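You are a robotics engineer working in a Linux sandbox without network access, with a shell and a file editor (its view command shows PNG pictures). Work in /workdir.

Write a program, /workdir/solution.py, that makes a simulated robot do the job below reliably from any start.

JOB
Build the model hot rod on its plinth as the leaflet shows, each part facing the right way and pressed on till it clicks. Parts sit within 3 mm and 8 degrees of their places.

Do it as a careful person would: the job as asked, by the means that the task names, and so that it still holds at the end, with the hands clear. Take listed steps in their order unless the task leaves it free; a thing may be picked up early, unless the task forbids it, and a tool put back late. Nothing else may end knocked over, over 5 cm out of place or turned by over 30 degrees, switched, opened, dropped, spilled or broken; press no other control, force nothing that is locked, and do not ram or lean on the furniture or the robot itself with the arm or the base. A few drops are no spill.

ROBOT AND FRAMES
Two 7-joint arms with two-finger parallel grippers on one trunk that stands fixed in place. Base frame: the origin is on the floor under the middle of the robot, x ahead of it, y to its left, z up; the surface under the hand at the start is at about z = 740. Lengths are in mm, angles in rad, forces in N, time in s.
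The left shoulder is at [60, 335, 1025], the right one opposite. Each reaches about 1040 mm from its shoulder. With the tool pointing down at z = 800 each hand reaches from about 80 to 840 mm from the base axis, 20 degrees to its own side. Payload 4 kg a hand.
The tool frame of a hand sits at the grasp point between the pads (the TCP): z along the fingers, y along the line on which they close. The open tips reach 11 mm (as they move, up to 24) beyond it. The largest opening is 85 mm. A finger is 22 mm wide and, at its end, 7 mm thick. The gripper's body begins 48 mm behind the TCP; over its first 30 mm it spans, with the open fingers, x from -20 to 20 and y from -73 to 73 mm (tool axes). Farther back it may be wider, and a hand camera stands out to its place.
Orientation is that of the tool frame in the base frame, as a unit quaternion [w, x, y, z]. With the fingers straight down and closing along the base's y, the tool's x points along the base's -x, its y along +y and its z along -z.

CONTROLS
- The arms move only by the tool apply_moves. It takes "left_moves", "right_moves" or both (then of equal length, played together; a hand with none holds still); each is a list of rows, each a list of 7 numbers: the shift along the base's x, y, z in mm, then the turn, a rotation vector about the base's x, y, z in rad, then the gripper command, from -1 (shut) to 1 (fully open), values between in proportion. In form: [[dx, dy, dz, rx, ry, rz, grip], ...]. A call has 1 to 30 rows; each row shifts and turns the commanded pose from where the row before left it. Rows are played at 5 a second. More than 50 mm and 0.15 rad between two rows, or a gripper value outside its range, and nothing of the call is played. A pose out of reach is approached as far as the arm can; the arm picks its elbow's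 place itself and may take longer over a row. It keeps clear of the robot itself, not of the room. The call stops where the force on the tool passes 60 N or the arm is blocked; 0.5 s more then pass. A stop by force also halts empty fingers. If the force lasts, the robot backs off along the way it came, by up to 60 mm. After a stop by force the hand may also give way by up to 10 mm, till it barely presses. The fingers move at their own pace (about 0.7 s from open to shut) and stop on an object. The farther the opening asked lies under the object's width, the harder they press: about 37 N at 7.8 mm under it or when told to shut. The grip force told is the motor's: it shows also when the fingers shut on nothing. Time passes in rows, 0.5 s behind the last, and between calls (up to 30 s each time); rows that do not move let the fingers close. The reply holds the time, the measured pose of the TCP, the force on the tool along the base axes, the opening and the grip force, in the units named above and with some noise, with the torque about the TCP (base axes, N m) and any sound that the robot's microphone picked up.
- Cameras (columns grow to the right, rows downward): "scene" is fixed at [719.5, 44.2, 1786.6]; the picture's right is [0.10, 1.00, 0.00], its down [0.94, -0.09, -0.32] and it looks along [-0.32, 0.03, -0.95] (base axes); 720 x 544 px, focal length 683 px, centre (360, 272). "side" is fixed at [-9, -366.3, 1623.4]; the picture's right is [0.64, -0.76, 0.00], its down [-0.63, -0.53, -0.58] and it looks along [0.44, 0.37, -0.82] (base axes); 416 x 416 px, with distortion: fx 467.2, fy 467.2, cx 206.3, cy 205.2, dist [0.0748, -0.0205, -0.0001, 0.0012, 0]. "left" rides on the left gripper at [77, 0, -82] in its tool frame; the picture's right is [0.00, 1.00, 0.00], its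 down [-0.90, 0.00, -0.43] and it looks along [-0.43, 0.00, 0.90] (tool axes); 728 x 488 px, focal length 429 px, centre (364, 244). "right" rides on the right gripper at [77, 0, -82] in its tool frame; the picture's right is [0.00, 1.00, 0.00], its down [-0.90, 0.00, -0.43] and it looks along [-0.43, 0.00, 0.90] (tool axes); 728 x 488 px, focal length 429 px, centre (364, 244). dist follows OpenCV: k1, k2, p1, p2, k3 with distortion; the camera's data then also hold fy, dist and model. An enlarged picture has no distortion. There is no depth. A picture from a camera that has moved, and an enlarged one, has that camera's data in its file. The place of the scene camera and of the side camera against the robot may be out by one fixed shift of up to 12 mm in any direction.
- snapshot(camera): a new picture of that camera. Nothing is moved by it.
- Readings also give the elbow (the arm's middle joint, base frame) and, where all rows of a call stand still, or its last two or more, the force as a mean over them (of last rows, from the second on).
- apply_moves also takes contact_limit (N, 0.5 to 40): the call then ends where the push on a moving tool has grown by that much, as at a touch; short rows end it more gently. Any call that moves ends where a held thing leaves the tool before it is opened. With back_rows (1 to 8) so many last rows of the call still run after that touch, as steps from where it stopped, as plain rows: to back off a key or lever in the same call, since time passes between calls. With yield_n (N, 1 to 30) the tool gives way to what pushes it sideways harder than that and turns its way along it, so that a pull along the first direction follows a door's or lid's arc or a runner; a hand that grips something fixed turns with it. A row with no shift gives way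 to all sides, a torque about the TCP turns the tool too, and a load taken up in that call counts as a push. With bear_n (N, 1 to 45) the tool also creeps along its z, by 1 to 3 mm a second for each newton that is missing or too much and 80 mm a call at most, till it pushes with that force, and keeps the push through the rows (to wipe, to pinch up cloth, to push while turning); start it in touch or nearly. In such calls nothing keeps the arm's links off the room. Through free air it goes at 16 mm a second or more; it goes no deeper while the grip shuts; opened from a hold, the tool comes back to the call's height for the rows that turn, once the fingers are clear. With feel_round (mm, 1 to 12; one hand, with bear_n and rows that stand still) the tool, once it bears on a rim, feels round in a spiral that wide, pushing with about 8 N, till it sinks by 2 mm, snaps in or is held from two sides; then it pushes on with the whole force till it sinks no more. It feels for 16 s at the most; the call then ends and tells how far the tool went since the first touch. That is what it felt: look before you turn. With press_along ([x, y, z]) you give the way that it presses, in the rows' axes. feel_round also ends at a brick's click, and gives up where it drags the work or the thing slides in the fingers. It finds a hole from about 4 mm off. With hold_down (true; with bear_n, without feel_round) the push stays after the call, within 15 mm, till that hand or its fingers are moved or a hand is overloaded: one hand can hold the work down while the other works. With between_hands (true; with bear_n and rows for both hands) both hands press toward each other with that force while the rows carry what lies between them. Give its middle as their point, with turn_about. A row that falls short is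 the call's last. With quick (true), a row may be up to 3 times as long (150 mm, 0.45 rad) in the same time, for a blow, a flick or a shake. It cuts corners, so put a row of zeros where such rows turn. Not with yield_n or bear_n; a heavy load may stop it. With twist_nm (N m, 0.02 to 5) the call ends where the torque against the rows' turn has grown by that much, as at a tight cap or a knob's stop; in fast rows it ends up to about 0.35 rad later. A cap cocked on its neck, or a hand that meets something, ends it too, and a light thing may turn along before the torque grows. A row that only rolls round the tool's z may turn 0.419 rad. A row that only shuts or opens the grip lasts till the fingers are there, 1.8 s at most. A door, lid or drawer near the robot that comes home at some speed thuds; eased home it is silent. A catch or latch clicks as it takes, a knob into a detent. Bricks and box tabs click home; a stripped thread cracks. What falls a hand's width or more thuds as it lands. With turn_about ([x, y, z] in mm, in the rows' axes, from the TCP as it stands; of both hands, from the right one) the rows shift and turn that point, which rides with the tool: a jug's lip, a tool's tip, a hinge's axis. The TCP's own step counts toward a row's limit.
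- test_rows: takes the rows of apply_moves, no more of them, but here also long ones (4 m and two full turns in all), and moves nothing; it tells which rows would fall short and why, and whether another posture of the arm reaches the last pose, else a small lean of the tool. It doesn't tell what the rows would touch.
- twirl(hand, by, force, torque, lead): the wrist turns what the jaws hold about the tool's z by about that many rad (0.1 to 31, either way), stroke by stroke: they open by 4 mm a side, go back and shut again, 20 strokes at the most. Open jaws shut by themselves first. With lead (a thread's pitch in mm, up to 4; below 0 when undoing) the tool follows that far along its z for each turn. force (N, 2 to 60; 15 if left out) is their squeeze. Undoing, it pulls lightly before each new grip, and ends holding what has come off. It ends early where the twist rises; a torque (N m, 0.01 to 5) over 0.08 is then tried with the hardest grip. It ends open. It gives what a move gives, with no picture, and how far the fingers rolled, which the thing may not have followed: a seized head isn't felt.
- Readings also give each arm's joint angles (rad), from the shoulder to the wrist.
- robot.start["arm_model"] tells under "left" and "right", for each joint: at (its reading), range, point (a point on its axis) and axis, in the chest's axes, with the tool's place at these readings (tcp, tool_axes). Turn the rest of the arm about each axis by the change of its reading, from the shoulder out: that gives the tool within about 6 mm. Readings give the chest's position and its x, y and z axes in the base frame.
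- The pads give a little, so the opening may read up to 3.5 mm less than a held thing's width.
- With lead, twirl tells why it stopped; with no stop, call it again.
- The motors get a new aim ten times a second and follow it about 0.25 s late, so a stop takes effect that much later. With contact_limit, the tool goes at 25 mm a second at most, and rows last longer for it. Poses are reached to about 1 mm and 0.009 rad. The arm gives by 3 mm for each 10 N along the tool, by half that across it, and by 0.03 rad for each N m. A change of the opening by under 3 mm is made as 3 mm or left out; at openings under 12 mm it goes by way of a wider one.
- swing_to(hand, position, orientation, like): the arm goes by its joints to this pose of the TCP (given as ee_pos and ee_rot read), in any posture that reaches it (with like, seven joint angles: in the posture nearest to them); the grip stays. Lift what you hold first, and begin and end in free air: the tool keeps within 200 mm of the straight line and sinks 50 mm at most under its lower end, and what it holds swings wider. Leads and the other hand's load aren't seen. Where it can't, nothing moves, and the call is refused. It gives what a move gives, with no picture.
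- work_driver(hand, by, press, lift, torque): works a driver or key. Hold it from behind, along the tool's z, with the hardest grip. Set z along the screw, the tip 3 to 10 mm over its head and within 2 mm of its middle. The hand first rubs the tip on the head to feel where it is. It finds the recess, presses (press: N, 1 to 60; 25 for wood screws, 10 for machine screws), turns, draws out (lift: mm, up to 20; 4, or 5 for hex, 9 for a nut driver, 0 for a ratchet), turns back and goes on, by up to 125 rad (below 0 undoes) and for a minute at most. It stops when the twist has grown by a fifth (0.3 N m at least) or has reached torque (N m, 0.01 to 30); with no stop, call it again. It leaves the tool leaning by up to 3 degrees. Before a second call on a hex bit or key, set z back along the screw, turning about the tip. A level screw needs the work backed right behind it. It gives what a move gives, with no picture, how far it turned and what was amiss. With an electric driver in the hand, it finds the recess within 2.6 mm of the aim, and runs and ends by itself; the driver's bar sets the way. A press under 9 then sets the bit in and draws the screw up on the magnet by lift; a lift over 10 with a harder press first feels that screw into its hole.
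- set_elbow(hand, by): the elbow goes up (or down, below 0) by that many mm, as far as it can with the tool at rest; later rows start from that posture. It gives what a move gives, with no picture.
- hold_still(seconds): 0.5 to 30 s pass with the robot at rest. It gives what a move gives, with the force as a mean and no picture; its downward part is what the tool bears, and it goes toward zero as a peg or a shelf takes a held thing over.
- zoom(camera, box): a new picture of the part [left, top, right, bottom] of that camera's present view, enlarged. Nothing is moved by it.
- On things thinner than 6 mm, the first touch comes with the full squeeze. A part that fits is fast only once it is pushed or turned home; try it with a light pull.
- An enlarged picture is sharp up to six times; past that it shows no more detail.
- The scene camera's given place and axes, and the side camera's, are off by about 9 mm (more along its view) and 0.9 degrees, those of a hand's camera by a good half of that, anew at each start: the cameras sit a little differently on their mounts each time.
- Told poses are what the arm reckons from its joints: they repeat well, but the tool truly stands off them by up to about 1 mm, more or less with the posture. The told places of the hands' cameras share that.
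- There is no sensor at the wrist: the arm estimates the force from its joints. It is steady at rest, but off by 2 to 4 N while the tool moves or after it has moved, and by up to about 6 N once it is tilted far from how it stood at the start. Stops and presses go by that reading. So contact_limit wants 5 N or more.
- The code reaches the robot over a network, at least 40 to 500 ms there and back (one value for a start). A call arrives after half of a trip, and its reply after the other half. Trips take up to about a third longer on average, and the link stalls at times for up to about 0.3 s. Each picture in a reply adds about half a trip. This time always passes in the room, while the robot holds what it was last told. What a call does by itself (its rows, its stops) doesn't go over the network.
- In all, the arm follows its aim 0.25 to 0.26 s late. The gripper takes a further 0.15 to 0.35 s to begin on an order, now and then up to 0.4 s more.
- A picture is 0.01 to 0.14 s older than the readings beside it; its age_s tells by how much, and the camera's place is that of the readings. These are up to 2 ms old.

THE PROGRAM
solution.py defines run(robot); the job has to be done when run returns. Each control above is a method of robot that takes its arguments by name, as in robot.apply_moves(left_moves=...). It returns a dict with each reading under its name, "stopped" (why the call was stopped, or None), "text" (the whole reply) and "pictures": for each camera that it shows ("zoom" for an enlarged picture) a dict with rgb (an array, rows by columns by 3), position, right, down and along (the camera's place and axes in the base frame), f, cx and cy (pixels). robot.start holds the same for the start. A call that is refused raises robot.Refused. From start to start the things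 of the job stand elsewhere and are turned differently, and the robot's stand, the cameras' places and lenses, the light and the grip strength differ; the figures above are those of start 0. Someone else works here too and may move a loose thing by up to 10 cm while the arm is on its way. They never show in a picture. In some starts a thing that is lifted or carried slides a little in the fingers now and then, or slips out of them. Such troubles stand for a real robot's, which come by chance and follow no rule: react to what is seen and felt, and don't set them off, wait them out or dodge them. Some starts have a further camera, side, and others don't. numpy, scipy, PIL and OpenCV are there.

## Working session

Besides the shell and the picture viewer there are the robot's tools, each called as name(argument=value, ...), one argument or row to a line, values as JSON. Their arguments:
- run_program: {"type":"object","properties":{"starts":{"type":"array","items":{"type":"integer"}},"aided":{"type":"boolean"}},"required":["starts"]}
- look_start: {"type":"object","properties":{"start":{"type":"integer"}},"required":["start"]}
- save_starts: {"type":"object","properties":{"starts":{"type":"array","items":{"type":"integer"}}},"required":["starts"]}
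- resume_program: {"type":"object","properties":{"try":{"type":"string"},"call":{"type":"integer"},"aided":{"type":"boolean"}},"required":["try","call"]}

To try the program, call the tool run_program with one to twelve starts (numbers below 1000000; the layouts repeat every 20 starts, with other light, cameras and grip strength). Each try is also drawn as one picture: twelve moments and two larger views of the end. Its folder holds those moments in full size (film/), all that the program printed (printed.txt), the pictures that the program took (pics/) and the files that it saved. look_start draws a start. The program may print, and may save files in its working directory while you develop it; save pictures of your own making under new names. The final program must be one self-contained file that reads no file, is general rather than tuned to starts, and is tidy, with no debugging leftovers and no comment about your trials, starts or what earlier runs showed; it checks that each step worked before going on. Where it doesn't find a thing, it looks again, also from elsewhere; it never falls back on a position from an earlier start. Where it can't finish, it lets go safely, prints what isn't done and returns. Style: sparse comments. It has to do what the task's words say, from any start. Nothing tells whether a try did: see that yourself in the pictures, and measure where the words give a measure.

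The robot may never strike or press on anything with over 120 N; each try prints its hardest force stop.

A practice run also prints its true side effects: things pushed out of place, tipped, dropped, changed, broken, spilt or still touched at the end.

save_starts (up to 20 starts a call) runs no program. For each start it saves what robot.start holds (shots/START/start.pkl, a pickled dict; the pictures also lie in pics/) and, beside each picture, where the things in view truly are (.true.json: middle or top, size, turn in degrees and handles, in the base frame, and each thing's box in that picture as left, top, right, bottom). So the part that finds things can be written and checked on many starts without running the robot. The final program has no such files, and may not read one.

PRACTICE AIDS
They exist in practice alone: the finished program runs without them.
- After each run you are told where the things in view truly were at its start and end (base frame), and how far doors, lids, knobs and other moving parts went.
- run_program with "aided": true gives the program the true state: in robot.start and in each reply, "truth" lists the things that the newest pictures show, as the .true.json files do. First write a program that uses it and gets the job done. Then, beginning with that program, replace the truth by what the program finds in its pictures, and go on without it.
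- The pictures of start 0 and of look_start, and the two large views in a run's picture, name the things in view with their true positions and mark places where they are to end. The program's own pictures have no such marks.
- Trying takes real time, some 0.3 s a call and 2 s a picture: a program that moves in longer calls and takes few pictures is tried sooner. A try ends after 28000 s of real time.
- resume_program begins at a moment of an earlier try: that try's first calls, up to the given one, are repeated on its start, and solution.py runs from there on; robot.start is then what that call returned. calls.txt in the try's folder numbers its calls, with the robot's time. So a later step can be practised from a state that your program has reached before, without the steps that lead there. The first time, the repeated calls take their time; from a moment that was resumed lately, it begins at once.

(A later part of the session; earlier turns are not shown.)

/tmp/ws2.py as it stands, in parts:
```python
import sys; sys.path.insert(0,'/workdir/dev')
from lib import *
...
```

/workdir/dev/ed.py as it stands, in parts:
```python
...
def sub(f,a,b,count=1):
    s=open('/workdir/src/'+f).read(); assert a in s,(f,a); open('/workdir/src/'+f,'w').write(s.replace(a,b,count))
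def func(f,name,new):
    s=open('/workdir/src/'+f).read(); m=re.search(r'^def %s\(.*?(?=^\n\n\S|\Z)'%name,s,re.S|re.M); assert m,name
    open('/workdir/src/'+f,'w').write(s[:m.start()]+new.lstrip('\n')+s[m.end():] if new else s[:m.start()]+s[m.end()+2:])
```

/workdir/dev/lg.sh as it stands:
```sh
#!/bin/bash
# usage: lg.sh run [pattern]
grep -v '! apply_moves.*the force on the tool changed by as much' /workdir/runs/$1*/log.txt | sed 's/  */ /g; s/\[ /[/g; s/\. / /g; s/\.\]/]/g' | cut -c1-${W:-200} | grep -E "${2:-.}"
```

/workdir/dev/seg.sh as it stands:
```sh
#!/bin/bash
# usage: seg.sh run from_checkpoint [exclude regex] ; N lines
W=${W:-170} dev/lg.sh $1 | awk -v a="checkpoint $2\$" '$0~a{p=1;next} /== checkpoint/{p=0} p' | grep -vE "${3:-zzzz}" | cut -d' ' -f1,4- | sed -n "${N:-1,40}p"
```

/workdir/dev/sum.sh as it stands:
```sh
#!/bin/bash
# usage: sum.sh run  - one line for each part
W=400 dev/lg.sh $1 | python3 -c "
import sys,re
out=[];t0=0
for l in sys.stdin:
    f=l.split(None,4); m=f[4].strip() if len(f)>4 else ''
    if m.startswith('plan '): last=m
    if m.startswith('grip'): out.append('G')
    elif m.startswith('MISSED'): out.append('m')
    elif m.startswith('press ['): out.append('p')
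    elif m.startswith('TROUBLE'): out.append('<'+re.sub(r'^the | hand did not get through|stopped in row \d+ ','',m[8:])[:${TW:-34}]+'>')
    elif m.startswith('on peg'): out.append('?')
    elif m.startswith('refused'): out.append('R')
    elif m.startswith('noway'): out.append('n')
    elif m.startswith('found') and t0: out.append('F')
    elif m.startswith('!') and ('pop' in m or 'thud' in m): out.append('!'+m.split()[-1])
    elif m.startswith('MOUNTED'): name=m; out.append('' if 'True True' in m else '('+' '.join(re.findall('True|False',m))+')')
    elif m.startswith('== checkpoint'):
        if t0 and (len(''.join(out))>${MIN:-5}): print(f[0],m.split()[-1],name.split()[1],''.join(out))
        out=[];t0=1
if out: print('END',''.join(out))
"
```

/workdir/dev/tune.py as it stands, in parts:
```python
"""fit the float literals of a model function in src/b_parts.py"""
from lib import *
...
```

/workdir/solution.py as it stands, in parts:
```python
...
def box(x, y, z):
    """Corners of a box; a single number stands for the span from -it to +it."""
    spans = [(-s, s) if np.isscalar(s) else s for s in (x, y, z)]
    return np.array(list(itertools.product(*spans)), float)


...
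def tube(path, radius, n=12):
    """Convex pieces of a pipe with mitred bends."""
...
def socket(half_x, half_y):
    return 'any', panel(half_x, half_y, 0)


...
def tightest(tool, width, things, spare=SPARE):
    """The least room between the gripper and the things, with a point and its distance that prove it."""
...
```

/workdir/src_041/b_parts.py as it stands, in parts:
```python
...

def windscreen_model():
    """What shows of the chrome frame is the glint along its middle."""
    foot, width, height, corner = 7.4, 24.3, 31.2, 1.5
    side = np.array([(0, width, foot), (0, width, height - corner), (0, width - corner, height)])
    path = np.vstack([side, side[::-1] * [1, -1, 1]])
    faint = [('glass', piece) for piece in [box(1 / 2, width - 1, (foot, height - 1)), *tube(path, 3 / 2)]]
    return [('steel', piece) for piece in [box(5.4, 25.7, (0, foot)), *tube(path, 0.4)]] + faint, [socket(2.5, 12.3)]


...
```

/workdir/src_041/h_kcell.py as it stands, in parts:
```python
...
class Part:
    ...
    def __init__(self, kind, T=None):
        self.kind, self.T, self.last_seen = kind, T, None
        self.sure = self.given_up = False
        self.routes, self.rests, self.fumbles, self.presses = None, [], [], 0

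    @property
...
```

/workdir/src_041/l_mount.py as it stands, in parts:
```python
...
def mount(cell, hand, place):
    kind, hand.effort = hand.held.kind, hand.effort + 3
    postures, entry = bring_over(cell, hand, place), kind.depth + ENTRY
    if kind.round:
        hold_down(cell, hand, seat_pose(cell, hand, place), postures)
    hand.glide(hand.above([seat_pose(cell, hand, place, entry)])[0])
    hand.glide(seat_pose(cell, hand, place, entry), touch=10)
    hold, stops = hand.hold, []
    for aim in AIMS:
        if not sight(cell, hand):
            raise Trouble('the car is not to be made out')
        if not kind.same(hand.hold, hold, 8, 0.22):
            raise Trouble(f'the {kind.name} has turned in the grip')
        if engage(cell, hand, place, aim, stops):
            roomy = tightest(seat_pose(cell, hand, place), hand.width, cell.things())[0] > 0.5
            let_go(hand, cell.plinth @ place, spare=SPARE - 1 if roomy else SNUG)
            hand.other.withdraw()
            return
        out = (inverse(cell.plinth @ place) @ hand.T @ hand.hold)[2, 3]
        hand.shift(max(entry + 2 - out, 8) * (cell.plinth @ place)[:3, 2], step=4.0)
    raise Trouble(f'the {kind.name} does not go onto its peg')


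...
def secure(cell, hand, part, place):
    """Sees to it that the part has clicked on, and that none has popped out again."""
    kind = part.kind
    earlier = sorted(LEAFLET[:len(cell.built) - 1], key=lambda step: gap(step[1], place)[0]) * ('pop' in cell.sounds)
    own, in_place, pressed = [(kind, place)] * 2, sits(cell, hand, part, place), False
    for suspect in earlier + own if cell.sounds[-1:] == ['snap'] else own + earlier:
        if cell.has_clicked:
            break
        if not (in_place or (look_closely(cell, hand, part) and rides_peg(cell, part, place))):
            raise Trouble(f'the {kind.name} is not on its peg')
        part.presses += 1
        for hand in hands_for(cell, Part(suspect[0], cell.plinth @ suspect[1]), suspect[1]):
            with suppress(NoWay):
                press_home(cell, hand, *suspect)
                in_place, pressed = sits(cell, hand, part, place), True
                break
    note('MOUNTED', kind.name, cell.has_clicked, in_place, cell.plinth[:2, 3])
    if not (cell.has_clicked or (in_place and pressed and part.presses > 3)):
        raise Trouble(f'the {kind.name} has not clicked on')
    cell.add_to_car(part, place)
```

```bash
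cd /workdir && cat > /tmp/e1.py <<'EOF'
import sys; sys.path.insert(0,'/workdir/dev')
from ed import *
func('b_parts.py','windscreen_model','''
def windscreen_model():
    foot, width, height, corner = 7.4, 24.3, 31.85, 1.5
    side = np.array([(0, width, foot), (0, width, height - corner), (0, width - corner, height)])
    rim = tube(np.vstack([side, side[::-1] * [1, -1, 1]]), 1.3)
    pane = 'glass', box(1 / 2, width - 1, (foot, height - 1))
    return [('steel', piece) for piece in (box(5.4, 25.7, (0, foot)), *rim)] + [pane], [socket(2.5, 12.3)]
''')
sub('h_kcell.py',"""        self.routes, self.rests, self.fumbles, self.presses = None, [], [], 0
""","""        self.routes, self.rests, self.fumbles = None, [], []
        self.presses = self.mountings = 0
""")
sub('l_mount.py',"""            roomy = tightest(""","""            hand.held.mountings += 1
            roomy = tightest(""")
sub('l_mount.py',"""    if not (cell.has_clicked or (in_place and pressed and part.presses > 3)):
""","""    went_on_silently = in_place and pressed and part.presses > 3 and (part.mountings > 1 or kind.round)
    if not (cell.has_clicked or went_on_silently):
""")
EOF
python3 /tmp/e1.py && cat /tmp/ws2.py | head -20 && diff -r src src_041; ./mk.sh dev/xr.py && python3 -c "
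import solution as s, numpy as np
k=s.WINDSCREEN
print(k.faces)
g=k.grasps
print(len(g.tools), np.unique(g.widths.round(1),return_counts=True))
"
```

```text
import sys; sys.path.insert(0,'/workdir/dev')
from lib import *
def thick(r=1.5,height=31.2,width=24.3,corner=1.5,glint=False):
    foot=7.4
    side = np.array([(0, width, foot), (0, width, height - corner), (0, width - corner, height)])
    path = np.vstack([side, side[::-1] * [1, -1, 1]])
    return Shape([('steel', p) for p in [box(5.4, 25.7, (0, foot)), *tube(path, r)]] + [('glass',box(1 / 2, width - 1, (foot, height - 1)))], [socket(2.5, 12.3)])
def hold_fit(views,shape,T,tool):
    ray = np.r_[unit(apply(T, shape.centre) - views[0].eye), 0, 0, 0]
    found = [T] + [fit(views, shape, T, (5, 2, 1, 0.6), springs(2.5, angle) + 30 * np.outer(ray, ray), starts=60) for angle in (0.04, 0.2)]
    found.append(fit(views, shape, T, (10, 5, 2, 1, 0.6), springs((12, 4, 12), 0.5, tool[:3, :3]), starts=90))
    q = np.array([judge(views, shape, g)[1] for g in found]); b=(q - (0, 0.03, 0.07, 0.13)).argmax()
    return found[b],q,b
cases=[]
if __name__=='__main__':
  shapes=dict(thin=WINDSCREEN.shape,thick=thick())
  for d in sorted(glob.glob('/workdir/runs/039_*')+glob.glob('/workdir/runs/04*_*')):
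    get,R,F=views_of(d.split('/')[-1]); 
    ks=[f[1][0] for f in F if f[0]=='hold' and f[2]=='windscreen']
    ex=[f[1][-1] for f in F if f[0]=='examine' and f[2]=='windscreen']
diff -r src/b_parts.py src_041/b_parts.py
90c90,91
<     foot, width, height, corner = 7.4, 24.3, 31.85, 1.5
---
>     """What shows of the chrome frame is the glint along its middle."""
>     foot, width, height, corner = 7.4, 24.3, 31.2, 1.5
92,94c93,95
<     rim = tube(np.vstack([side, side[::-1] * [1, -1, 1]]), 1.3)
<     pane = 'glass', box(1 / 2, width - 1, (foot, height - 1))
<     return [('steel', piece) for piece in (box(5.4, 25.7, (0, foot)), *rim)] + [pane], [socket(2.5, 12.3)]
---
>     path = np.vstack([side, side[::-1] * [1, -1, 1]])
>     faint = [('glass', piece) for piece in [box(1 / 2, width - 1, (foot, height - 1)), *tube(path, 3 / 2)]]
>     return [('steel', piece) for piece in [box(5.4, 25.7, (0, foot)), *tube(path, 0.4)]] + faint, [socket(2.5, 12.3)]
diff -r src/h_kcell.py src_041/h_kcell.py
17,18c17
<         self.routes, self.rests, self.fumbles = None, [], []
<         self.presses = self.mountings = 0
---
>         self.routes, self.rests, self.fumbles, self.presses = None, [], [], 0
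diff -r src/l_mount.py src_041/l_mount.py
160d159
<             hand.held.mountings += 1
205,206c204
<     went_on_silently = in_place and pressed and part.presses > 3 and (part.mountings > 1 or kind.round)
<     if not (cell.has_clicked or went_on_silently):
---
>     if not (cell.has_clicked or (in_place and pressed and part.presses > 3)):
[(array([-9.86229909e-01,  4.80234716e-18, -1.65380067e-01]), np.float64(0.3407467507277269)), (array([ 0.98622991,  0.        , -0.16538007]), np.float64(0.3397420251296308)), (array([0., 0., 1.]), np.float64(0.5727260793998763)), (array([ 0.        ,  0.99999094, -0.00425737]), np.float64(0.19214555326046992)), (array([-0.        , -0.99999094, -0.00425737]), np.float64(0.19296608845950014))]
68262 (array([ 2.2,  2.5,  2.6, 10.8, 50.9, 51.4]), array([  148,  2898,  4440, 12674, 15962, 32140]))
```

run_program(
  starts=[400,401,402,403,404,405,406],
)

```text
start 400: the program ran to its end; ended at 2449 s after 1425 calls; force stops 0; side effects: none; picture: runs/042_start400/film.png
truly, at the start (base frame, mm): chassis plinth middle [520.0, 70.0, 767.0], turned -90.0 degrees; narrow wheel middle [339.0, 421.0, 768.0], turned -87.0 degrees; narrow wheel middle [344.0, 331.0, 768.0], turned -87.0 degrees; wide wheel middle [361.0, -154.0, 773.0], turned -96.0 degrees; wide wheel middle [352.0, -244.0, 773.0], turned -96.0 degrees; engine block middle [435.0, 259.0, 766.0], turned -139.0 degrees; ribbed blower middle [642.0, 350.0, 750.0], turned 82.0 degrees; air scoop middle [445.0, 495.0, 751.0], turned -164.0 degrees; radiator middle [604.0, 292.0, 754.0], turned -126.0 degrees; headlamp bar middle [438.0, 370.0, 754.0], turned 88.0 degrees; exhaust stack middle [522.0, 415.0, 765.0], turned 90.0 degrees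; exhaust stack middle [567.0, 408.0, 755.0], turned -1.0 degrees; car body middle [438.0, -210.0, 766.0], turned 43.0 degrees; bucket seat middle [567.0, -323.0, 759.0], turned -173.0 degrees; bucket seat middle [400.0, -278.0, 755.0], turned -12.0 degrees; steering column middle [431.0, -326.0, 754.0], turned -89.0 degrees
truly, at the end (base frame, mm): chassis plinth middle [520.0, 70.0, 767.0], turned -90.0 degrees; narrow wheel middle [479.0, 158.0, 777.0], turned -90.0 degrees; narrow wheel middle [563.0, 158.0, 777.0], turned -90.0 degrees; wide wheel middle [475.0, -6.0, 782.0], turned -90.0 degrees; wide wheel middle [564.0, -6.0, 782.0], turned -90.0 degrees; engine block middle [521.0, 115.0, 806.0], turned -90.0 degrees; ribbed blower middle [521.0, 123.0, 828.0], turned -90.0 degrees; air scoop middle [521.0, 119.0, 842.0], turned -90.0 degrees; radiator middle [521.0, 157.0, 811.0], turned -90.0 degrees; headlamp bar middle [521.0, 174.0, 800.0], turned -92.0 degrees; exhaust stack middle [554.0, 118.0, 805.0], turned -90.0 degrees; exhaust stack middle [487.0, 118.0, 805.0], turned 90.0 degrees; car body middle [520.0, 44.0, 807.0], turned -91.0 degrees; bucket seat middle [507.0, 28.0, 819.0], turned -90.0 degrees; bucket seat middle [532.0, 28.0, 819.0], turned -91.0 degrees; steering column middle [507.0, 57.0, 819.0], turned -91.0 degrees
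unseen []
The hot rod is built.

start 401: the program ran to its end; ended at 2525 s after 1359 calls; force stops 0; side effects: none; picture: runs/042_start401/film.png
truly, at the start (base frame, mm): chassis plinth middle [399.0, 83.0, 767.0], turned -157.0 degrees; narrow wheel middle [240.0, 382.0, 768.0], turned -91.0 degrees; narrow wheel middle [238.0, 292.0, 768.0], turned -91.0 degrees; wide wheel middle [256.0, -124.0, 773.0], turned -93.0 degrees; wide wheel middle [251.0, -214.0, 773.0], turned -93.0 degrees; engine block middle [329.0, 305.0, 766.0], turned 63.0 degrees; ribbed blower middle [381.0, 391.0, 758.0], turned -70.0 degrees; air scoop middle [355.0, 446.0, 757.0], turned -90.0 degrees; radiator middle [429.0, 235.0, 753.0], turned -90.0 degrees; headlamp bar middle [480.0, 306.0, 754.0], turned -85.0 degrees; exhaust stack middle [302.0, 421.0, 747.0], turned 99.0 degrees; exhaust stack middle [493.0, 415.0, 765.0], turned -90.0 degrees; car body middle [326.0, -117.0, 766.0], turned -89.0 degrees; bucket seat middle [501.0, -382.0, 755.0], turned 99.0 degrees; bucket seat middle [308.0, -348.0, 751.0], turned 54.0 degrees; steering column middle [438.0, -302.0, 758.0], turned -52.0 degrees
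truly, at the end (base frame, mm): chassis plinth middle [400.0, 84.0, 767.0], turned -157.0 degrees; narrow wheel middle [465.0, 156.0, 777.0], turned -157.0 degrees; narrow wheel middle [497.0, 79.0, 777.0], turned -157.0 degrees; wide wheel middle [312.0, 95.0, 782.0], turned -157.0 degrees; wide wheel middle [346.0, 14.0, 782.0], turned -157.0 degrees; engine block middle [441.0, 101.0, 806.0], turned -158.0 degrees; ribbed blower middle [448.0, 104.0, 828.0], turned -157.0 degrees; air scoop middle [445.0, 102.0, 842.0], turned -156.0 degrees; radiator middle [480.0, 117.0, 811.0], turned -158.0 degrees; headlamp bar middle [496.0, 124.0, 800.0], turned -158.0 degrees; exhaust stack middle [431.0, 133.0, 805.0], turned 23.0 degrees; exhaust stack middle [457.0, 71.0, 805.0], turned -157.0 degrees; car body middle [376.0, 74.0, 807.0], turned -157.0 degrees; bucket seat middle [366.0, 56.0, 819.0], turned -157.0 degrees; bucket seat middle [356.0, 79.0, 819.0], turned -157.0 degrees; steering column middle [382.0, 90.0, 819.0], turned -157.0 degrees
unseen []
The hot rod is built.

start 402: the program ran to its end; ended at 4355 s after 2088 calls; force stops 0; side effects: none; picture: runs/042_start402/film.png
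truly, at the start (base frame, mm): chassis plinth middle [482.0, 151.0, 767.0], turned -5.0 degrees; narrow wheel middle [348.0, 463.0, 768.0], turned -88.0 degrees; narrow wheel middle [351.0, 373.0, 768.0], turned -88.0 degrees; wide wheel middle [339.0, -29.0, 773.0], turned -86.0 degrees; wide wheel middle [344.0, -119.0, 773.0], turned -86.0 degrees; engine block middle [545.0, 386.0, 766.0], turned -138.0 degrees; ribbed blower middle [629.0, 398.0, 758.0], turned -58.0 degrees; air scoop middle [555.0, 577.0, 757.0], turned 77.0 degrees; radiator middle [412.0, 444.0, 751.0], turned 180.0 degrees; headlamp bar middle [432.0, 327.0, 752.0], turned -90.0 degrees; exhaust stack middle [404.0, 502.0, 747.0], turned -94.0 degrees; exhaust stack middle [509.0, 524.0, 755.0], turned -82.0 degrees; car body middle [477.0, -68.0, 766.0], turned 85.0 degrees; bucket seat middle [521.0, -274.0, 755.0], turned 102.0 degrees; bucket seat middle [535.0, -165.0, 759.0], turned -81.0 degrees; steering column middle [452.0, -204.0, 758.0], turned -70.0 degrees
truly, at the end (base frame, mm): chassis plinth middle [488.0, 175.0, 767.0], turned -19.0 degrees; narrow wheel middle [418.0, 243.0, 777.0], turned 161.0 degrees; narrow wheel middle [391.0, 163.0, 777.0], turned 161.0 degrees; wide wheel middle [545.0, 109.0, 782.0], turned -19.0 degrees; wide wheel middle [574.0, 193.0, 782.0], turned -19.0 degrees; engine block middle [445.0, 189.0, 806.0], turned -19.0 degrees; ribbed blower middle [438.0, 192.0, 828.0], turned -19.0 degrees; air scoop middle [441.0, 191.0, 842.0], turned -19.0 degrees; radiator middle [405.0, 203.0, 811.0], turned -18.0 degrees; headlamp bar middle [389.0, 208.0, 800.0], turned -19.0 degrees; exhaust stack middle [453.0, 222.0, 805.0], turned -18.0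 degrees; exhaust stack middle [431.0, 158.0, 805.0], turned 161.0 degrees; car body middle [512.0, 167.0, 807.0], turned -19.0 degrees; bucket seat middle [531.0, 174.0, 819.0], turned -17.0 degrees; bucket seat middle [523.0, 150.0, 819.0], turned -18.0 degrees; steering column middle [496.0, 159.0, 819.0], turned -19.0 degrees
unseen []
The hot rod is built.

start 403: the program ran to its end; ended at 2000 s after 1256 calls; force stops 0; side effects: none; picture: runs/042_start403/film.png
truly, at the start (base frame, mm): chassis plinth middle [599.0, -43.0, 767.0], turned -88.0 degrees; narrow wheel middle [446.0, 280.0, 768.0], turned -88.0 degrees; narrow wheel middle [449.0, 190.0, 768.0], turned -88.0 degrees; wide wheel middle [460.0, -202.0, 773.0], turned -95.0 degrees; wide wheel middle [451.0, -292.0, 773.0], turned -95.0 degrees; engine block middle [598.0, 165.0, 766.0], turned -172.0 degrees; ribbed blower middle [514.0, 282.0, 754.0], turned -89.0 degrees; air scoop middle [524.0, 351.0, 757.0], turned 162.0 degrees; radiator middle [660.0, 250.0, 754.0], turned 59.0 degrees; headlamp bar middle [736.0, 160.0, 750.0], turned -15.0 degrees; exhaust stack middle [610.0, 319.0, 755.0], turned -144.0 degrees; exhaust stack middle [693.0, 315.0, 765.0], turned -90.0 degrees; car body middle [580.0, -255.0, 766.0], turned -90.0 degrees; bucket seat middle [630.0, -434.0, 759.0], turned -77.0 degrees; bucket seat middle [526.0, -370.0, 756.0], turned 64.0 degrees; steering column middle [519.0, -434.0, 755.0], turned -165.0 degrees
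truly, at the end (base frame, mm): chassis plinth middle [594.0, -41.0, 767.0], turned -86.0 degrees; narrow wheel middle [545.0, 44.0, 777.0], turned -86.0 degrees; narrow wheel middle [629.0, 50.0, 777.0], turned -86.0 degrees; wide wheel middle [556.0, -120.0, 782.0], turned -86.0 degrees; wide wheel middle [644.0, -113.0, 782.0], turned -86.0 degrees; engine block middle [591.0, 4.0, 806.0], turned -86.0 degrees; ribbed blower middle [590.0, 12.0, 828.0], turned -86.0 degrees; air scoop middle [590.0, 8.0, 842.0], turned -86.0 degrees; radiator middle [587.0, 46.0, 811.0], turned -85.0 degrees; headlamp bar middle [586.0, 63.0, 800.0], turned -86.0 degrees; exhaust stack middle [557.0, 5.0, 805.0], turned 95.0 degrees; exhaust stack middle [624.0, 10.0, 805.0], turned -85.0 degrees; car body middle [596.0, -67.0, 807.0], turned -86.0 degrees; bucket seat middle [585.0, -84.0, 819.0], turned -86.0 degrees; bucket seat middle [610.0, -82.0, 819.0], turned -85.0 degrees; steering column middle [583.0, -55.0, 819.0], turned -86.0 degrees
unseen []
The hot rod is built.

start 404: the program ran to its end; ended at 2648 s after 1386 calls; force stops 0; side effects: none; picture: runs/042_start404/film.png
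truly, at the start (base frame, mm): chassis plinth middle [403.0, 23.0, 767.0], turned 92.0 degrees; narrow wheel middle [247.0, 286.0, 768.0], turned -90.0 degrees; narrow wheel middle [248.0, 196.0, 768.0], turned -90.0 degrees; wide wheel middle [263.0, -157.0, 773.0], turned -91.0 degrees; wide wheel middle [261.0, -247.0, 773.0], turned -91.0 degrees; engine block middle [328.0, 335.0, 766.0], turned 51.0 degrees; ribbed blower middle [449.0, 222.0, 758.0], turned -87.0 degrees; air scoop middle [474.0, 421.0, 757.0], turned -34.0 degrees; radiator middle [520.0, 190.0, 754.0], turned -47.0 degrees; headlamp bar middle [521.0, 290.0, 754.0], turned 141.0 degrees; exhaust stack middle [447.0, 352.0, 755.0], turned 163.0 degrees; exhaust stack middle [493.0, 365.0, 765.0], turned -90.0 degrees; car body middle [356.0, -239.0, 766.0], turned -4.0 degrees; bucket seat middle [439.0, -366.0, 759.0], turned -131.0 degrees; bucket seat middle [434.0, -326.0, 759.0], turned 12.0 degrees; steering column middle [519.0, -334.0, 755.0], turned 3.0 degrees
truly, at the end (base frame, mm): chassis plinth middle [403.0, 23.0, 767.0], turned 91.0 degrees; narrow wheel middle [363.0, -66.0, 777.0], turned -89.0 degrees; narrow wheel middle [447.0, -64.0, 777.0], turned -89.0 degrees; wide wheel middle [445.0, 100.0, 782.0], turned 91.0 degrees; wide wheel middle [357.0, 98.0, 782.0], turned 91.0 degrees; engine block middle [404.0, -22.0, 806.0], turned 91.0 degrees; ribbed blower middle [404.0, -30.0, 828.0], turned 91.0 degrees; air scoop middle [404.0, -26.0, 842.0], turned 93.0 degrees; radiator middle [405.0, -64.0, 811.0], turned 91.0 degrees; headlamp bar middle [405.0, -81.0, 800.0], turned 91.0 degrees; exhaust stack middle [437.0, -25.0, 805.0], turned -89.0 degrees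; exhaust stack middle [370.0, -26.0, 805.0], turned 92.0 degrees; car body middle [402.0, 49.0, 807.0], turned 91.0 degrees; bucket seat middle [414.0, 65.0, 819.0], turned 91.0 degrees; bucket seat middle [389.0, 64.0, 819.0], turned 91.0 degrees; steering column middle [415.0, 36.0, 819.0], turned 91.0 degrees
unseen []
The hot rod is built.

start 405: the program ran to its end; ended at 2516 s after 1395 calls; force stops 0; side effects: none; picture: runs/042_start405/film.png
truly, at the start (base frame, mm): chassis plinth middle [495.0, 122.0, 767.0], turned -2.0 degrees; narrow wheel middle [356.0, 401.0, 768.0], turned -96.0 degrees; narrow wheel middle [346.0, 312.0, 768.0], turned -96.0 degrees; wide wheel middle [358.0, -178.0, 773.0], turned -97.0 degrees; wide wheel middle [346.0, -267.0, 773.0], turned -97.0 degrees; engine block middle [542.0, 259.0, 766.0], turned 46.0 degrees; ribbed blower middle [645.0, 353.0, 750.0], turned 75.0 degrees; air scoop middle [576.0, 478.0, 754.0], turned 71.0 degrees; radiator middle [605.0, 251.0, 754.0], turned 1.0 degrees; headlamp bar middle [456.0, 378.0, 754.0], turned 39.0 degrees; exhaust stack middle [519.0, 423.0, 755.0], turned -159.0 degrees; exhaust stack middle [587.0, 405.0, 765.0], turned -91.0 degrees; car body middle [451.0, -126.0, 766.0], turned 145.0 degrees; bucket seat middle [553.0, -313.0, 759.0], turned 12.0 degrees; bucket seat middle [579.0, -360.0, 755.0], turned -57.0 degrees; steering column middle [517.0, -257.0, 758.0], turned 36.0 degrees
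truly, at the end (base frame, mm): chassis plinth middle [496.0, 124.0, 767.0], turned -2.0 degrees; narrow wheel middle [406.0, 85.0, 777.0], turned -2.0 degrees; narrow wheel middle [409.0, 169.0, 777.0], turned -2.0 degrees; wide wheel middle [570.0, 77.0, 782.0], turned -2.0 degrees; wide wheel middle [573.0, 165.0, 782.0], turned -2.0 degrees; engine block middle [451.0, 125.0, 806.0], turned -2.0 degrees; ribbed blower middle [443.0, 126.0, 828.0], turned -2.0 degrees; air scoop middle [447.0, 125.0, 842.0], turned -4.0 degrees; radiator middle [409.0, 127.0, 811.0], turned -2.0 degrees; headlamp bar middle [392.0, 127.0, 800.0], turned -3.0 degrees; exhaust stack middle [446.0, 92.0, 805.0], turned 178.0 degrees; exhaust stack middle [449.0, 159.0, 805.0], turned -2.0 degrees; car body middle [522.0, 123.0, 807.0], turned -2.0 degrees; bucket seat middle [537.0, 109.0, 819.0], turned -2.0 degrees; bucket seat middle [538.0, 135.0, 819.0], turned -1.0 degrees; steering column middle [509.0, 111.0, 819.0], turned -1.0 degrees
unseen []
The hot rod is built.

start 406: the program ran to its end; ended at 2045 s after 1322 calls; force stops 0; side effects: none; picture: runs/042_start406/film.png
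truly, at the start (base frame, mm): chassis plinth middle [364.0, 14.0, 767.0], turned -42.0 degrees; narrow wheel middle [246.0, 312.0, 768.0], turned -74.0 degrees; narrow wheel middle [272.0, 225.0, 768.0], turned -74.0 degrees; wide wheel middle [266.0, -248.0, 773.0], turned -83.0 degrees; wide wheel middle [277.0, -337.0, 773.0], turned -83.0 degrees; engine block middle [367.0, 240.0, 766.0], turned -92.0 degrees; ribbed blower middle [375.0, 303.0, 758.0], turned -130.0 degrees; air scoop middle [341.0, 435.0, 757.0], turned 12.0 degrees; radiator middle [441.0, 204.0, 754.0], turned -96.0 degrees; headlamp bar middle [506.0, 232.0, 754.0], turned -158.0 degrees; exhaust stack middle [489.0, 379.0, 755.0], turned -180.0 degrees; exhaust stack middle [306.0, 263.0, 747.0], turned -64.0 degrees; car body middle [380.0, -205.0, 766.0], turned -90.0 degrees; bucket seat middle [486.0, -371.0, 759.0], turned -106.0 degrees; bucket seat middle [428.0, -347.0, 759.0], turned -78.0 degrees; steering column middle [355.0, -342.0, 758.0], turned -169.0 degrees
truly, at the end (base frame, mm): chassis plinth middle [403.0, 26.0, 767.0], turned -43.0 degrees; narrow wheel middle [310.0, 55.0, 777.0], turned -43.0 degrees; narrow wheel middle [368.0, 117.0, 777.0], turned -43.0 degrees; wide wheel middle [428.0, -59.0, 782.0], turned -43.0 degrees; wide wheel middle [489.0, 5.0, 782.0], turned -43.0 degrees; engine block middle [370.0, 56.0, 806.0], turned -44.0 degrees; ribbed blower middle [365.0, 62.0, 828.0], turned -43.0 degrees; air scoop middle [367.0, 59.0, 842.0], turned -43.0 degrees; radiator middle [340.0, 85.0, 811.0], turned -43.0 degrees; headlamp bar middle [327.0, 97.0, 800.0], turned -43.0 degrees; exhaust stack middle [345.0, 34.0, 805.0], turned 137.0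 degrees; exhaust stack middle [391.0, 83.0, 805.0], turned -44.0 degrees; car body middle [422.0, 8.0, 807.0], turned -43.0 degrees; bucket seat middle [442.0, 6.0, 819.0], turned -44.0 degrees; bucket seat middle [425.0, -12.0, 819.0], turned -43.0 degrees; steering column middle [404.0, 7.0, 819.0], turned -43.0 degrees
unseen []
The hot rod is built.
```

```bash
cd /workdir; for s in 400 401 402 403 404 405 406; do echo "== $s"; dev/sum.sh 042_start$s; done
```

```text
== 400
252 m1 narrow GG<place of the narrow wheel is out o>G<place of the narrow wheel is out o>Gp
374 m2 narrow nGG<no clear way for the left arm>Gp
1377 m17 tank G<pictures of the tank disagree>Gp
== 401
728 m10 headlamp G!thud<left arm was stopped: stopped (lef>FGGp
1117 m15 seat GG<right: (right hand): the force on >Gp
1244 m16 windscreen GGmmp?p
== 402
946 m2 narrow nGGmmmmmmm<narrow wheel does not go onto its >Gmmmmmmm<narrow wheel does not go onto its >Gmmmmmmm<narrow wheel does not go onto its >nGGGp?pp(False True)<narrow wheel has not clicked on>pp
1161 m5 engine G<engine block is not in the grip><engine block is not where it was>FGp
1947 m16 windscreen G<right arm was stopped: stopped (ri>FGGp
2038 m17 tank G<fingers have no room to put the ta>Gp
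== 403
312 m3 wide G<no clear way for the right arm>Gp
814 m11 radiator G!thud<left arm was stopped: stopped (lef>FGGp
== 404
772 m10 headlamp GG!thud<left arm was stopped: stopped (lef>FGGGp
889 m11 radiator G!thud<left arm was stopped: stopped (lef>FGGp
1263 m16 windscreen GG<right: (right hand): the held thin>FGGp
== 405
848 m10 headlamp <pictures of the headlamp bar disag>GG<headlamp bar is not in the grip><headlamp bar is not where it was>FGGGp
== 406
255 m1 narrow G<left: (left hand): the force on th>GRRp
```

```bash
cd /workdir && N=1,110 W=190 dev/seg.sh 042_start402 m1 'carry'
```

```text
178 v30 noway no way to take the narrow wheel
180 v30 plan narrow wheel left 22.12 up [1 0 -0] tilt 15.09 w 39.90 room 12.00 [1 0 0]
187 v32 examine narrow wheel 0.89 (0.52 3.14) (287 284 283 247 245)
187 v32 plan narrow wheel left 21.95 up [1 0 -0] tilt 14.89 w 39.90 room 12.00 [1 0 0]
192 v32 grip 39.80 39.90 29.20 [3.6 0.7 0.5]
200 v33 hold [0.32 0.73 0.73 0.74] 1 [-0.7 1.09 -0.48] [-0.03 0.16 0.13]
203 v33 fed 1.76 [0.12 -0.2 1.76] [0.6 3.4 7.4]
208 v33 plan narrow wheel right 9.27 up [1 0 0] tilt 0.00 w 39.90 room 12.00 None
215 v35 examine narrow wheel 0.85 (1.71 0.10) (343 342 332 332 330)
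215 v35 plan narrow wheel right 9.11 up [1 0 -0] tilt 0.00 w 39.90 room 11.85 None
220 v35 grip 39.40 39.90 29.00 [2.3 0.4 -0.6]
226 v36 hold [0.16 0.57 0.57 0.59] 1 [-0.87 -0.67 -0.75] [-0 0.07 0.05]
227 v37 car 0.57 (0.57) [0.59 0.41 0.14] [-0.04 -0.01 -0.14]
227 v37 press plan 2.43 0.42 45.87
232 v37 fed -1.21 [-0.62 0.84 -1.21] [2.8 1.8 0.3]
237 v38 hold [0.32 0.6 0.6 0.63] 1 [-0.29 0.23 -0.26] [-0 0.14 0.05]
238 v39 car 0.42 (0.39 0.42 0.40) [-0.9 1.79 -0.27] [0.04 0 1.15]
240 v39 off [0 0] [0 0 0] [-0.28 0.05 -0.22] [1.7 -0.1 0.7] tilt 0.30
245 v39 fed 7.54 [-0.4 -7.5 -0.3] [-1.2 -10.1 0.6]
250 v39 fed 7.49 [-1.2 -7.4 -1 ] [0.8 -9.9 -0.4]
250 v39 MISSED narrow wheel
253 v40 hold [0.22 0.61 0.61 0.61] 1 [0.49 0.01 0.4 ] [0 -0.01 0.01]
254 v41 car 0.49 (0.44 0.49 0.46) [0.44 -2.08 -0.04] [0 0 -0.98]
256 v41 off [-1.6 0 ] [0 0 0] [0.31 0.39 0 ] [0.9 0 -1.5] tilt 0.32
260 v41 fed 7.40 [-0.6 -7.4 0.3] [-0.4 -9.1 0.9]
265 v41 fed 7.22 [-0.9 -7.2 -0.7] [-1.5 -9.5 0.5]
265 v41 MISSED narrow wheel
268 v42 hold [0.47 0.59 0.6 0.61] 1 [0.22 -0.14 0.17] [0 0.05 0.01]
269 v43 car 0.52 (0.52) [0.16 0.03 0.06] [-0 0 0.07]
271 v43 off [1.6 0 ] [0 0 0] [-0.38 -0.73 -0.22] [3.6 -1.9 1 ] tilt 0.30
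277 v43 fed 7.08 [-0 -7.1 -0.4] [-2.5 -10.5 3.9]
282 v43 fed 7.26 [-1.1 -7.2 -0.4] [2 -10.8 3.8]
282 v43 MISSED narrow wheel
285 v44 hold [0.51 0.59 0.59 0.59] 1 [0.15 -0.01 0.11] [0 -0.07 -0.04]
286 v45 car 0.51 (0.51) [0 0.07 -0.01] [0 0.01 -0.02]
288 v45 off [0 1.6] [0 0 0] [-0.19 0.16 0.55] [1.5 -1 -0.4] tilt 0.32
293 v45 fed 7.44 [-0.7 -7.4 -0.3] [0.3 -10.3 1.8]
298 v45 fed 7.29 [-1.3 -7.2 -0.9] [1.1 -11 -0.9]
298 v45 MISSED narrow wheel
301 v46 hold [0.51 0.63 0.63 0.63] 1 [0.04 0.32 0.03] [0 -0.15 0.04]
302 v47 car 0.47 (0.47 0.42 0.41) [-0.01 -0.05 -0.14] [0 -0.01 -0.14]
304 v47 off [0 -1.6] [0 0 0] [0.14 -0.21 -0.54] [2.3 1 -0.4] tilt 0.49
309 v47 fed 7.48 [-0.4 -7.5 -1.1] [-0.2 -9.6 2.1]
313 v47 fed 7.43 [-0.9 -7.4 -1.1] [0.8 -7.1 -1.3]
313 v47 MISSED narrow wheel
316 v48 hold [0.57 0.63 0.62 0.63] 1 [0.05 -0.22 0.02] [0 -0 0.04]
317 v49 car 0.52 (0.52) [0.07 0.18 0.15] [-0.01 0.01 0.04]
319 v49 off [-3.2 0 ] [0 0 0] [-1.01 -0.41 -0.04] [-0.1 -0.3 -0.9] tilt 0.50
324 v49 fed 7.72 [-0.9 -7.7 -1 ] [-1.2 -10.8 2.4]
329 v49 fed 7.46 [-1.3 -7.4 -1.4] [2.3 -11 2.7]
329 v49 MISSED narrow wheel
332 v50 hold [0.32 0.62 0.62 0.64] 1 [0.34 0.01 0.28] [0 -0.02 0.01]
333 v51 car 0.53 (0.53) [0.02 -0.09 -0.05] [-0 -0 -0.09]
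335 v51 off [3.2 0 ] [0 0 0] [0.57 -1.1 1.63] [-0.8 -3.7 2.3] tilt 0.62
340 v51 fed 7.51 [-0.8 -7.5 1.2] [-0.6 -13.5 10.4]
345 v51 fed 7.44 [-1.1 -7.4 1.1] [0.5 -12.1 8.3]
345 v51 MISSED narrow wheel
346 v51 TROUBLE the narrow wheel does not go onto its peg 
357 v52 hold [0.58 0.65 0.66 0.66] 1 [-0.14 0.01 -0.14] [0 -0.4 -0.03]
360 v52 fed 1.73 [0.53 0.27 1.73] [-1.6 -0.6 5.3]
363 v52 plan narrow wheel right 8.98 up [1 0 0] tilt 0.00 w 39.90 room 12.00 None
370 v54 examine narrow wheel 0.83 (0.53 0.10) (337 337 322 322 298)
370 v54 plan narrow wheel right 8.98 up [1 0 -0] tilt 0.09 w 39.90 room 12.00 None
375 v54 grip 39.40 39.90 28.60 [-0.1 -0.8 1.6]
382 v55 hold [0.35 0.6 0.6 0.6 ] 1 [-0.06 -0.56 -0.07] [-0 -0.09 0.02]
383 v56 car 0.57 (0.57) [0.01 0.41 0.25] [-0.04 0 0.02]
383 v56 press plan 3.48 0.34 45.87
388 v56 fed -0.78 [-0.15 -0.22 -0.78] [1.7 1.5 0.5]
393 v57 hold [0.62 0.63 0.63 0.64] 0 [0 0 0] [0 0 0]
394 v58 car 0.52 (0.52) [-0.32 -0.27 -0.24] [0.03 -0.01 0.17]
396 v58 off [0 0] [0 0 0] [0.08 -0.95 -0.41] [1.3 -1.3 0.1] tilt 0.40
402 v58 fed 7.48 [0.1 -7.5 -0.9] [1.9 -9.4 0.2]
407 v58 fed 7.57 [-1 -7.5 -1.1] [-0.7 -9.2 1.2]
407 v58 MISSED narrow wheel
410 v59 hold [0.58 0.61 0.61 0.61] 0 [0 0 0] [0 0 0]
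411 v60 car 0.51 (0.51) [0.23 -0.01 -0.03] [0 0 -0.1]
413 v60 off [-1.6 0 ] [0 0 0] [-0.04 0.32 0.22] [1.4 -0.5 0.7] tilt 0.35
418 v60 fed 7.33 [-0.1 -7.3 -0.6] [-0.4 -10.1 1.5]
423 v60 fed 7.49 [-0.9 -7.4 -1 ] [0.8 -9.1 1.1]
423 v60 MISSED narrow wheel
426 v61 hold [0.2 0.6 0.6 0.61] 1 [0.5 0.1 0.42] [-0 -0.18 -0.02]
427 v62 car 0.52 (0.52) [0.04 -0.14 0.01] [0 0.01 -0.08]
429 v62 off [1.6 0 ] [0 0 0] [0.23 -0.4 0.13] [0.2 -2.3 1.9] tilt 0.59
436 v62 fed 7.74 [-0.1 -7.8 0.2] [-1.7 -12.2 3.8]
442 v62 fed 7.47 [-0.5 -7.5 0.3] [0 -13.1 4.9]
442 v62 MISSED narrow wheel
445 v63 hold [0.19 0.61 0.62 0.61] 1 [0.62 -0.28 0.51] [-0.01 -0.2 -0.01]
446 v64 car 0.52 (0.52) [-0.03 0.08 -0.05] [-0 -0.01 0.04]
448 v64 off [0 1.6] [0 0 0] [0.75 0.04 0.26] [2.1 -0.1 0 ] tilt 0.77
453 v64 fed 7.05 [-0.6 -7 0.6] [-1 -9.8 1.3]
457 v64 fed 7.40 [-1.2 -7.3 -0.1] [-0.3 -8.1 0.2]
457 v64 MISSED narrow wheel
460 v65 hold [0.32 0.62 0.62 0.63] 1 [0.27 -0.47 0.2 ] [-0 -0.15 0.01]
461 v66 car 0.49 (0.49 0.46 0.43) [0 -0.17 0.12] [-0.01 0.02 0.16]
463 v66 off [0 -1.6] [0 0 0] [1.03 -0.22 0.74] [0.4 -1.2 0.5] tilt 0.92
468 v66 fed 7.16 [0.1 -7.2 -0.2] [0.2 -9.9 2.7]
473 v66 fed 7.12 [-0.7 -7.1 -0.6] [0.8 -11.5 0.6]
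473 v66 MISSED narrow wheel
476 v67 hold [0.51 0.61 0.6 0.6 ] 1 [0.1 0.28 0.08] [-0 -0.09 0.02]
477 v68 car 0.43 (0.43 0.41 0.39) [0.19 0.44 -0.17] [0.02 -0.03 -0.33]
479 v68 off [-3.2 0 ] [0 0 0] [-0.14 0.19 0.39] [2.4 0.6 -0.4] tilt 1.00
483 v68 fed 8.44 [-1.2 -8.4 -0.4] [-0.2 -7.3 1.6]
488 v68 fed 8.31 [-0.8 -8.3 -0.8] [-1.1 -9.6 0.4]
488 v68 MISSED narrow wheel
491 v69 hold [0.41 0.62 0.62 0.62] 1 [-0.13 0.47 -0.11] [-0.01 0.02 -0.02]
492 v70 car 0.52 (0.52) [-0.19 -0.13 -0.07] [-0.01 -0.01 0.19]
494 v70 off [3.2 0 ] [0 0 0] [0.4 -0.51 1.67] [-0.5 -3.2 6.2] tilt 1.04
500 v70 fed 7.22 [0.3 -7.3 1.7] [-1 -11.3 4.5]
505 v70 fed 7.27 [-0.3 -7.3 1.7] [-0.3 -12.4 4.8]
505 v70 MISSED narrow wheel
```

```bash
cd /workdir && N=110,260 W=170 dev/seg.sh 042_start402 m1 'carry|fed 7|MISSED|off \[|hold \[|car 0' ; cat dev/sf.py; dev/lg.sh 042_start402 | head -60 | cut -c1-170
```

```text
# show fits: sf.py run regex [size] [cols] [from] [to]
import sys,re; sys.path.insert(0,'/workdir/dev')
from lib import *
get,R,F=views_of(sys.argv[1]); size=int(sys.argv[3]) if len(sys.argv)>3 else 320; cols=int(sys.argv[4]) if len(sys.argv)>4 else 4
a=int(sys.argv[5]) if len(sys.argv)>5 else 0; b=int(sys.argv[6]) if len(sys.argv)>6 else 9999
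ims=[]
for tag,ks,name,T,line in F:
    if re.search(sys.argv[2],line+' '+name):
        for k in ks:
            if a<=k<=b:
                v=get(k); sh=KIND[name].shape if name!='car' else car_of(v.rec['built'])
                if name=='car': ims.append(cv2.resize(overlay(v,[(sh,T)],label=f'{k} car'),(size*3//2,size))[:,size//4:size//4+size])
                else: ims.append(overlay(v,[(sh,T)],float(os.environ.get('CROP',1.4)),size,f'{k} {tag} {name}'))
print(len(ims)); grid_of(ims[:40],cols,'/workdir/pics/sf.png')
14 t22 r24 v6 rough 0.54 0.45
74 t135 r71 v14 board 0.54 [525.2 458.1 740 ][-0 -0 0]
98 t181 r93 v18 board 0.48 [525.8 458.8 739.2][-0 -0 0]
98 t181 r94 v18 board 0.51 [350.5 418.4 739.8][0 0 2]
98 t181 r153 v18 found engine block [548.1 388.1 747.3][0 -1 -138]
98 t181 r153 v18 found air scoop [555.9 578.9 747.7][0 -0 77]
98 t181 r153 v18 found radiator [426.8 427.8 753.8][-35 -96 -43]
98 t181 r153 v18 found narrow wheel [354.7 463.3 768.2][-3 -90 6]
98 t181 r153 v18 found narrow wheel [346.3 372.8 768.1][-123 3 -123]
98 t181 r153 v18 found exhaust [526.5 527 755.2][-72 -84 70]
98 t181 r153 v18 found exhaust [420.6 501.6 747 ][-79 -73 61]
98 t181 r153 v18 found blower [628.4 394.9 747.9][-12 21 -55]
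98 t181 r153 v18 found headlamp bar [422.6 331 752.7][124 -35 120]
98 t181 r154 v18 board 0.61 [525.3 -121.9 740.8][-0 -0 0]
124 t256 r184 v22 board 0.55 [525.6 -122 740.5][-0 -0 0]
124 t256 r186 v22 board 0.59 [342.6 -73.4 739.3][0 0 4]
124 t256 r241 v22 found body [478.5 -67.4 747.9][-0 -0 85]
124 t256 r241 v22 found tank [643.3 -58.8 752 ][72 -50 68]
124 t256 r241 v22 found roll bar [581.5 -91.2 747.4][-0 0 90]
124 t256 r241 v22 found wide wheel [334.6 -119 772 ][126 10 126]
124 t256 r241 v22 found wide wheel [350.7 -27.6 772.3][7 -90 -1]
124 t256 r241 v22 found seat [556.8 -158.4 758.1][73 -63 -63]
124 t256 r241 v22 found seat [541.9 -264.2 756.6][113 26 -113]
124 t256 r241 v22 found windscreen [540.6 -25.4 754.4][100 -56 85]
124 t256 r241 v22 found steering column [471.7 -192.1 754.5][72 -50 -57]
124 t256 r241 v22 == checkpoint m0
126 t284 r248 v22 plan narrow wheel left 8.88 up [1 0 -0] tilt 0.05 w 39.90 room 12.00 None
133 t299 r254 v24 examine narrow wheel 1.09 (0.75 0.29) (425 425 425 375 371)
133 t299 r255 v24 plan narrow wheel left 8.53 up [1 0 0] tilt 0.10 w 39.90 room 12.00 None
138 t311 r258 v24 grip 39.40 39.90 28.00 [3 2.8 -0.5]
140 t314 r259 v24 carry 2 [-144 76 125] [-83 312 195]
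144 t332 r269 v25 hold [0.52 0.93 0.93 0.93] 1 [-0.29 -0.53 -0.25] [0 0.04 0 ]
145 t332 r270 v26 car 0.53 (0.53) [0.34 -0.43 0.11] [0.04 -0.01 0.07]
145 t332 r271 v26 press plan 2.41 0.92 45.87
151 t350 r280 v26 fed -1.43 [-0.38 -0.26 -1.43] [2.7 -0.4 1.2]
156 t360 r287 v27 hold [0.76 0.94 0.95 0.95] 1 [0.11 0.33 0.08] [-0.01 -0.04 -0.03]
157 t360 r288 v28 car 0.50 (0.50) [0.18 0.29 -0.24] [-0.04 -0 -0.08]
159 t364 r290 v28 off [0 0] [0 0 0] [0.63 -0.56 0.38] [2.7 1.5 -0.4] tilt 0.11
162 t375 r297 v28 fed 1.12 [0.22 1.11 0.18] [4.1 4.5 -2 ]
166 t380 r301 v28 ! apply_moves None snap
166 t381 r301 v28 press [6.7 10.3 13.6 15.7] [5.2 17 -1.7] 39.40
175 t394 r309 v29 car 0.51 (0.51) [-0.55 -0.1 0.11] [0.01 -0.01 0.1 ]
177 t396 r310 v30 sits narrow wheel True 1.00 [0.1 0.2 0.2][-0 0 0]
177 t396 r310 v30 MOUNTED narrow wheel True True [482.5 150.9]
177 t396 r310 v30 == checkpoint m1
178 t399 r311 v30 noway no way to take the narrow wheel
180 t407 r314 v30 plan narrow wheel left 22.12 up [1 0 -0] tilt 15.09 w 39.90 room 12.00 [1 0 0]
187 t418 r319 v32 examine narrow wheel 0.89 (0.52 3.14) (287 284 283 247 245)
187 t418 r320 v32 plan narrow wheel left 21.95 up [1 0 -0] tilt 14.89 w 39.90 room 12.00 [1 0 0]
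192 t430 r323 v32 grip 39.80 39.90 29.20 [3.6 0.7 0.5]
194 t432 r325 v32 carry 3 [-127 -301 119] [17 223 169]
200 t446 r333 v33 hold [0.32 0.73 0.73 0.74] 1 [-0.7 1.09 -0.48] [-0.03 0.16 0.13]
203 t455 r337 v33 fed 1.76 [0.12 -0.2 1.76] [0.6 3.4 7.4]
208 t466 r341 v33 plan narrow wheel right 9.27 up [1 0 0] tilt 0.00 w 39.90 room 12.00 None
215 t478 r347 v35 examine narrow wheel 0.85 (1.71 0.10) (343 342 332 332 330)
215 t478 r347 v35 plan narrow wheel right 9.11 up [1 0 -0] tilt 0.00 w 39.90 room 11.85 None
220 t489 r350 v35 grip 39.40 39.90 29.00 [2.3 0.4 -0.6]
222 t491 r351 v35 carry 2 [-93 -310 124] [-26 -61 161]
226 t498 r355 v36 hold [0.16 0.57 0.57 0.59] 1 [-0.87 -0.67 -0.75] [-0 0.07 0.05]
227 t498 r356 v37 car 0.57 (0.57) [0.59 0.41 0.14] [-0.04 -0.01 -0.14]
```

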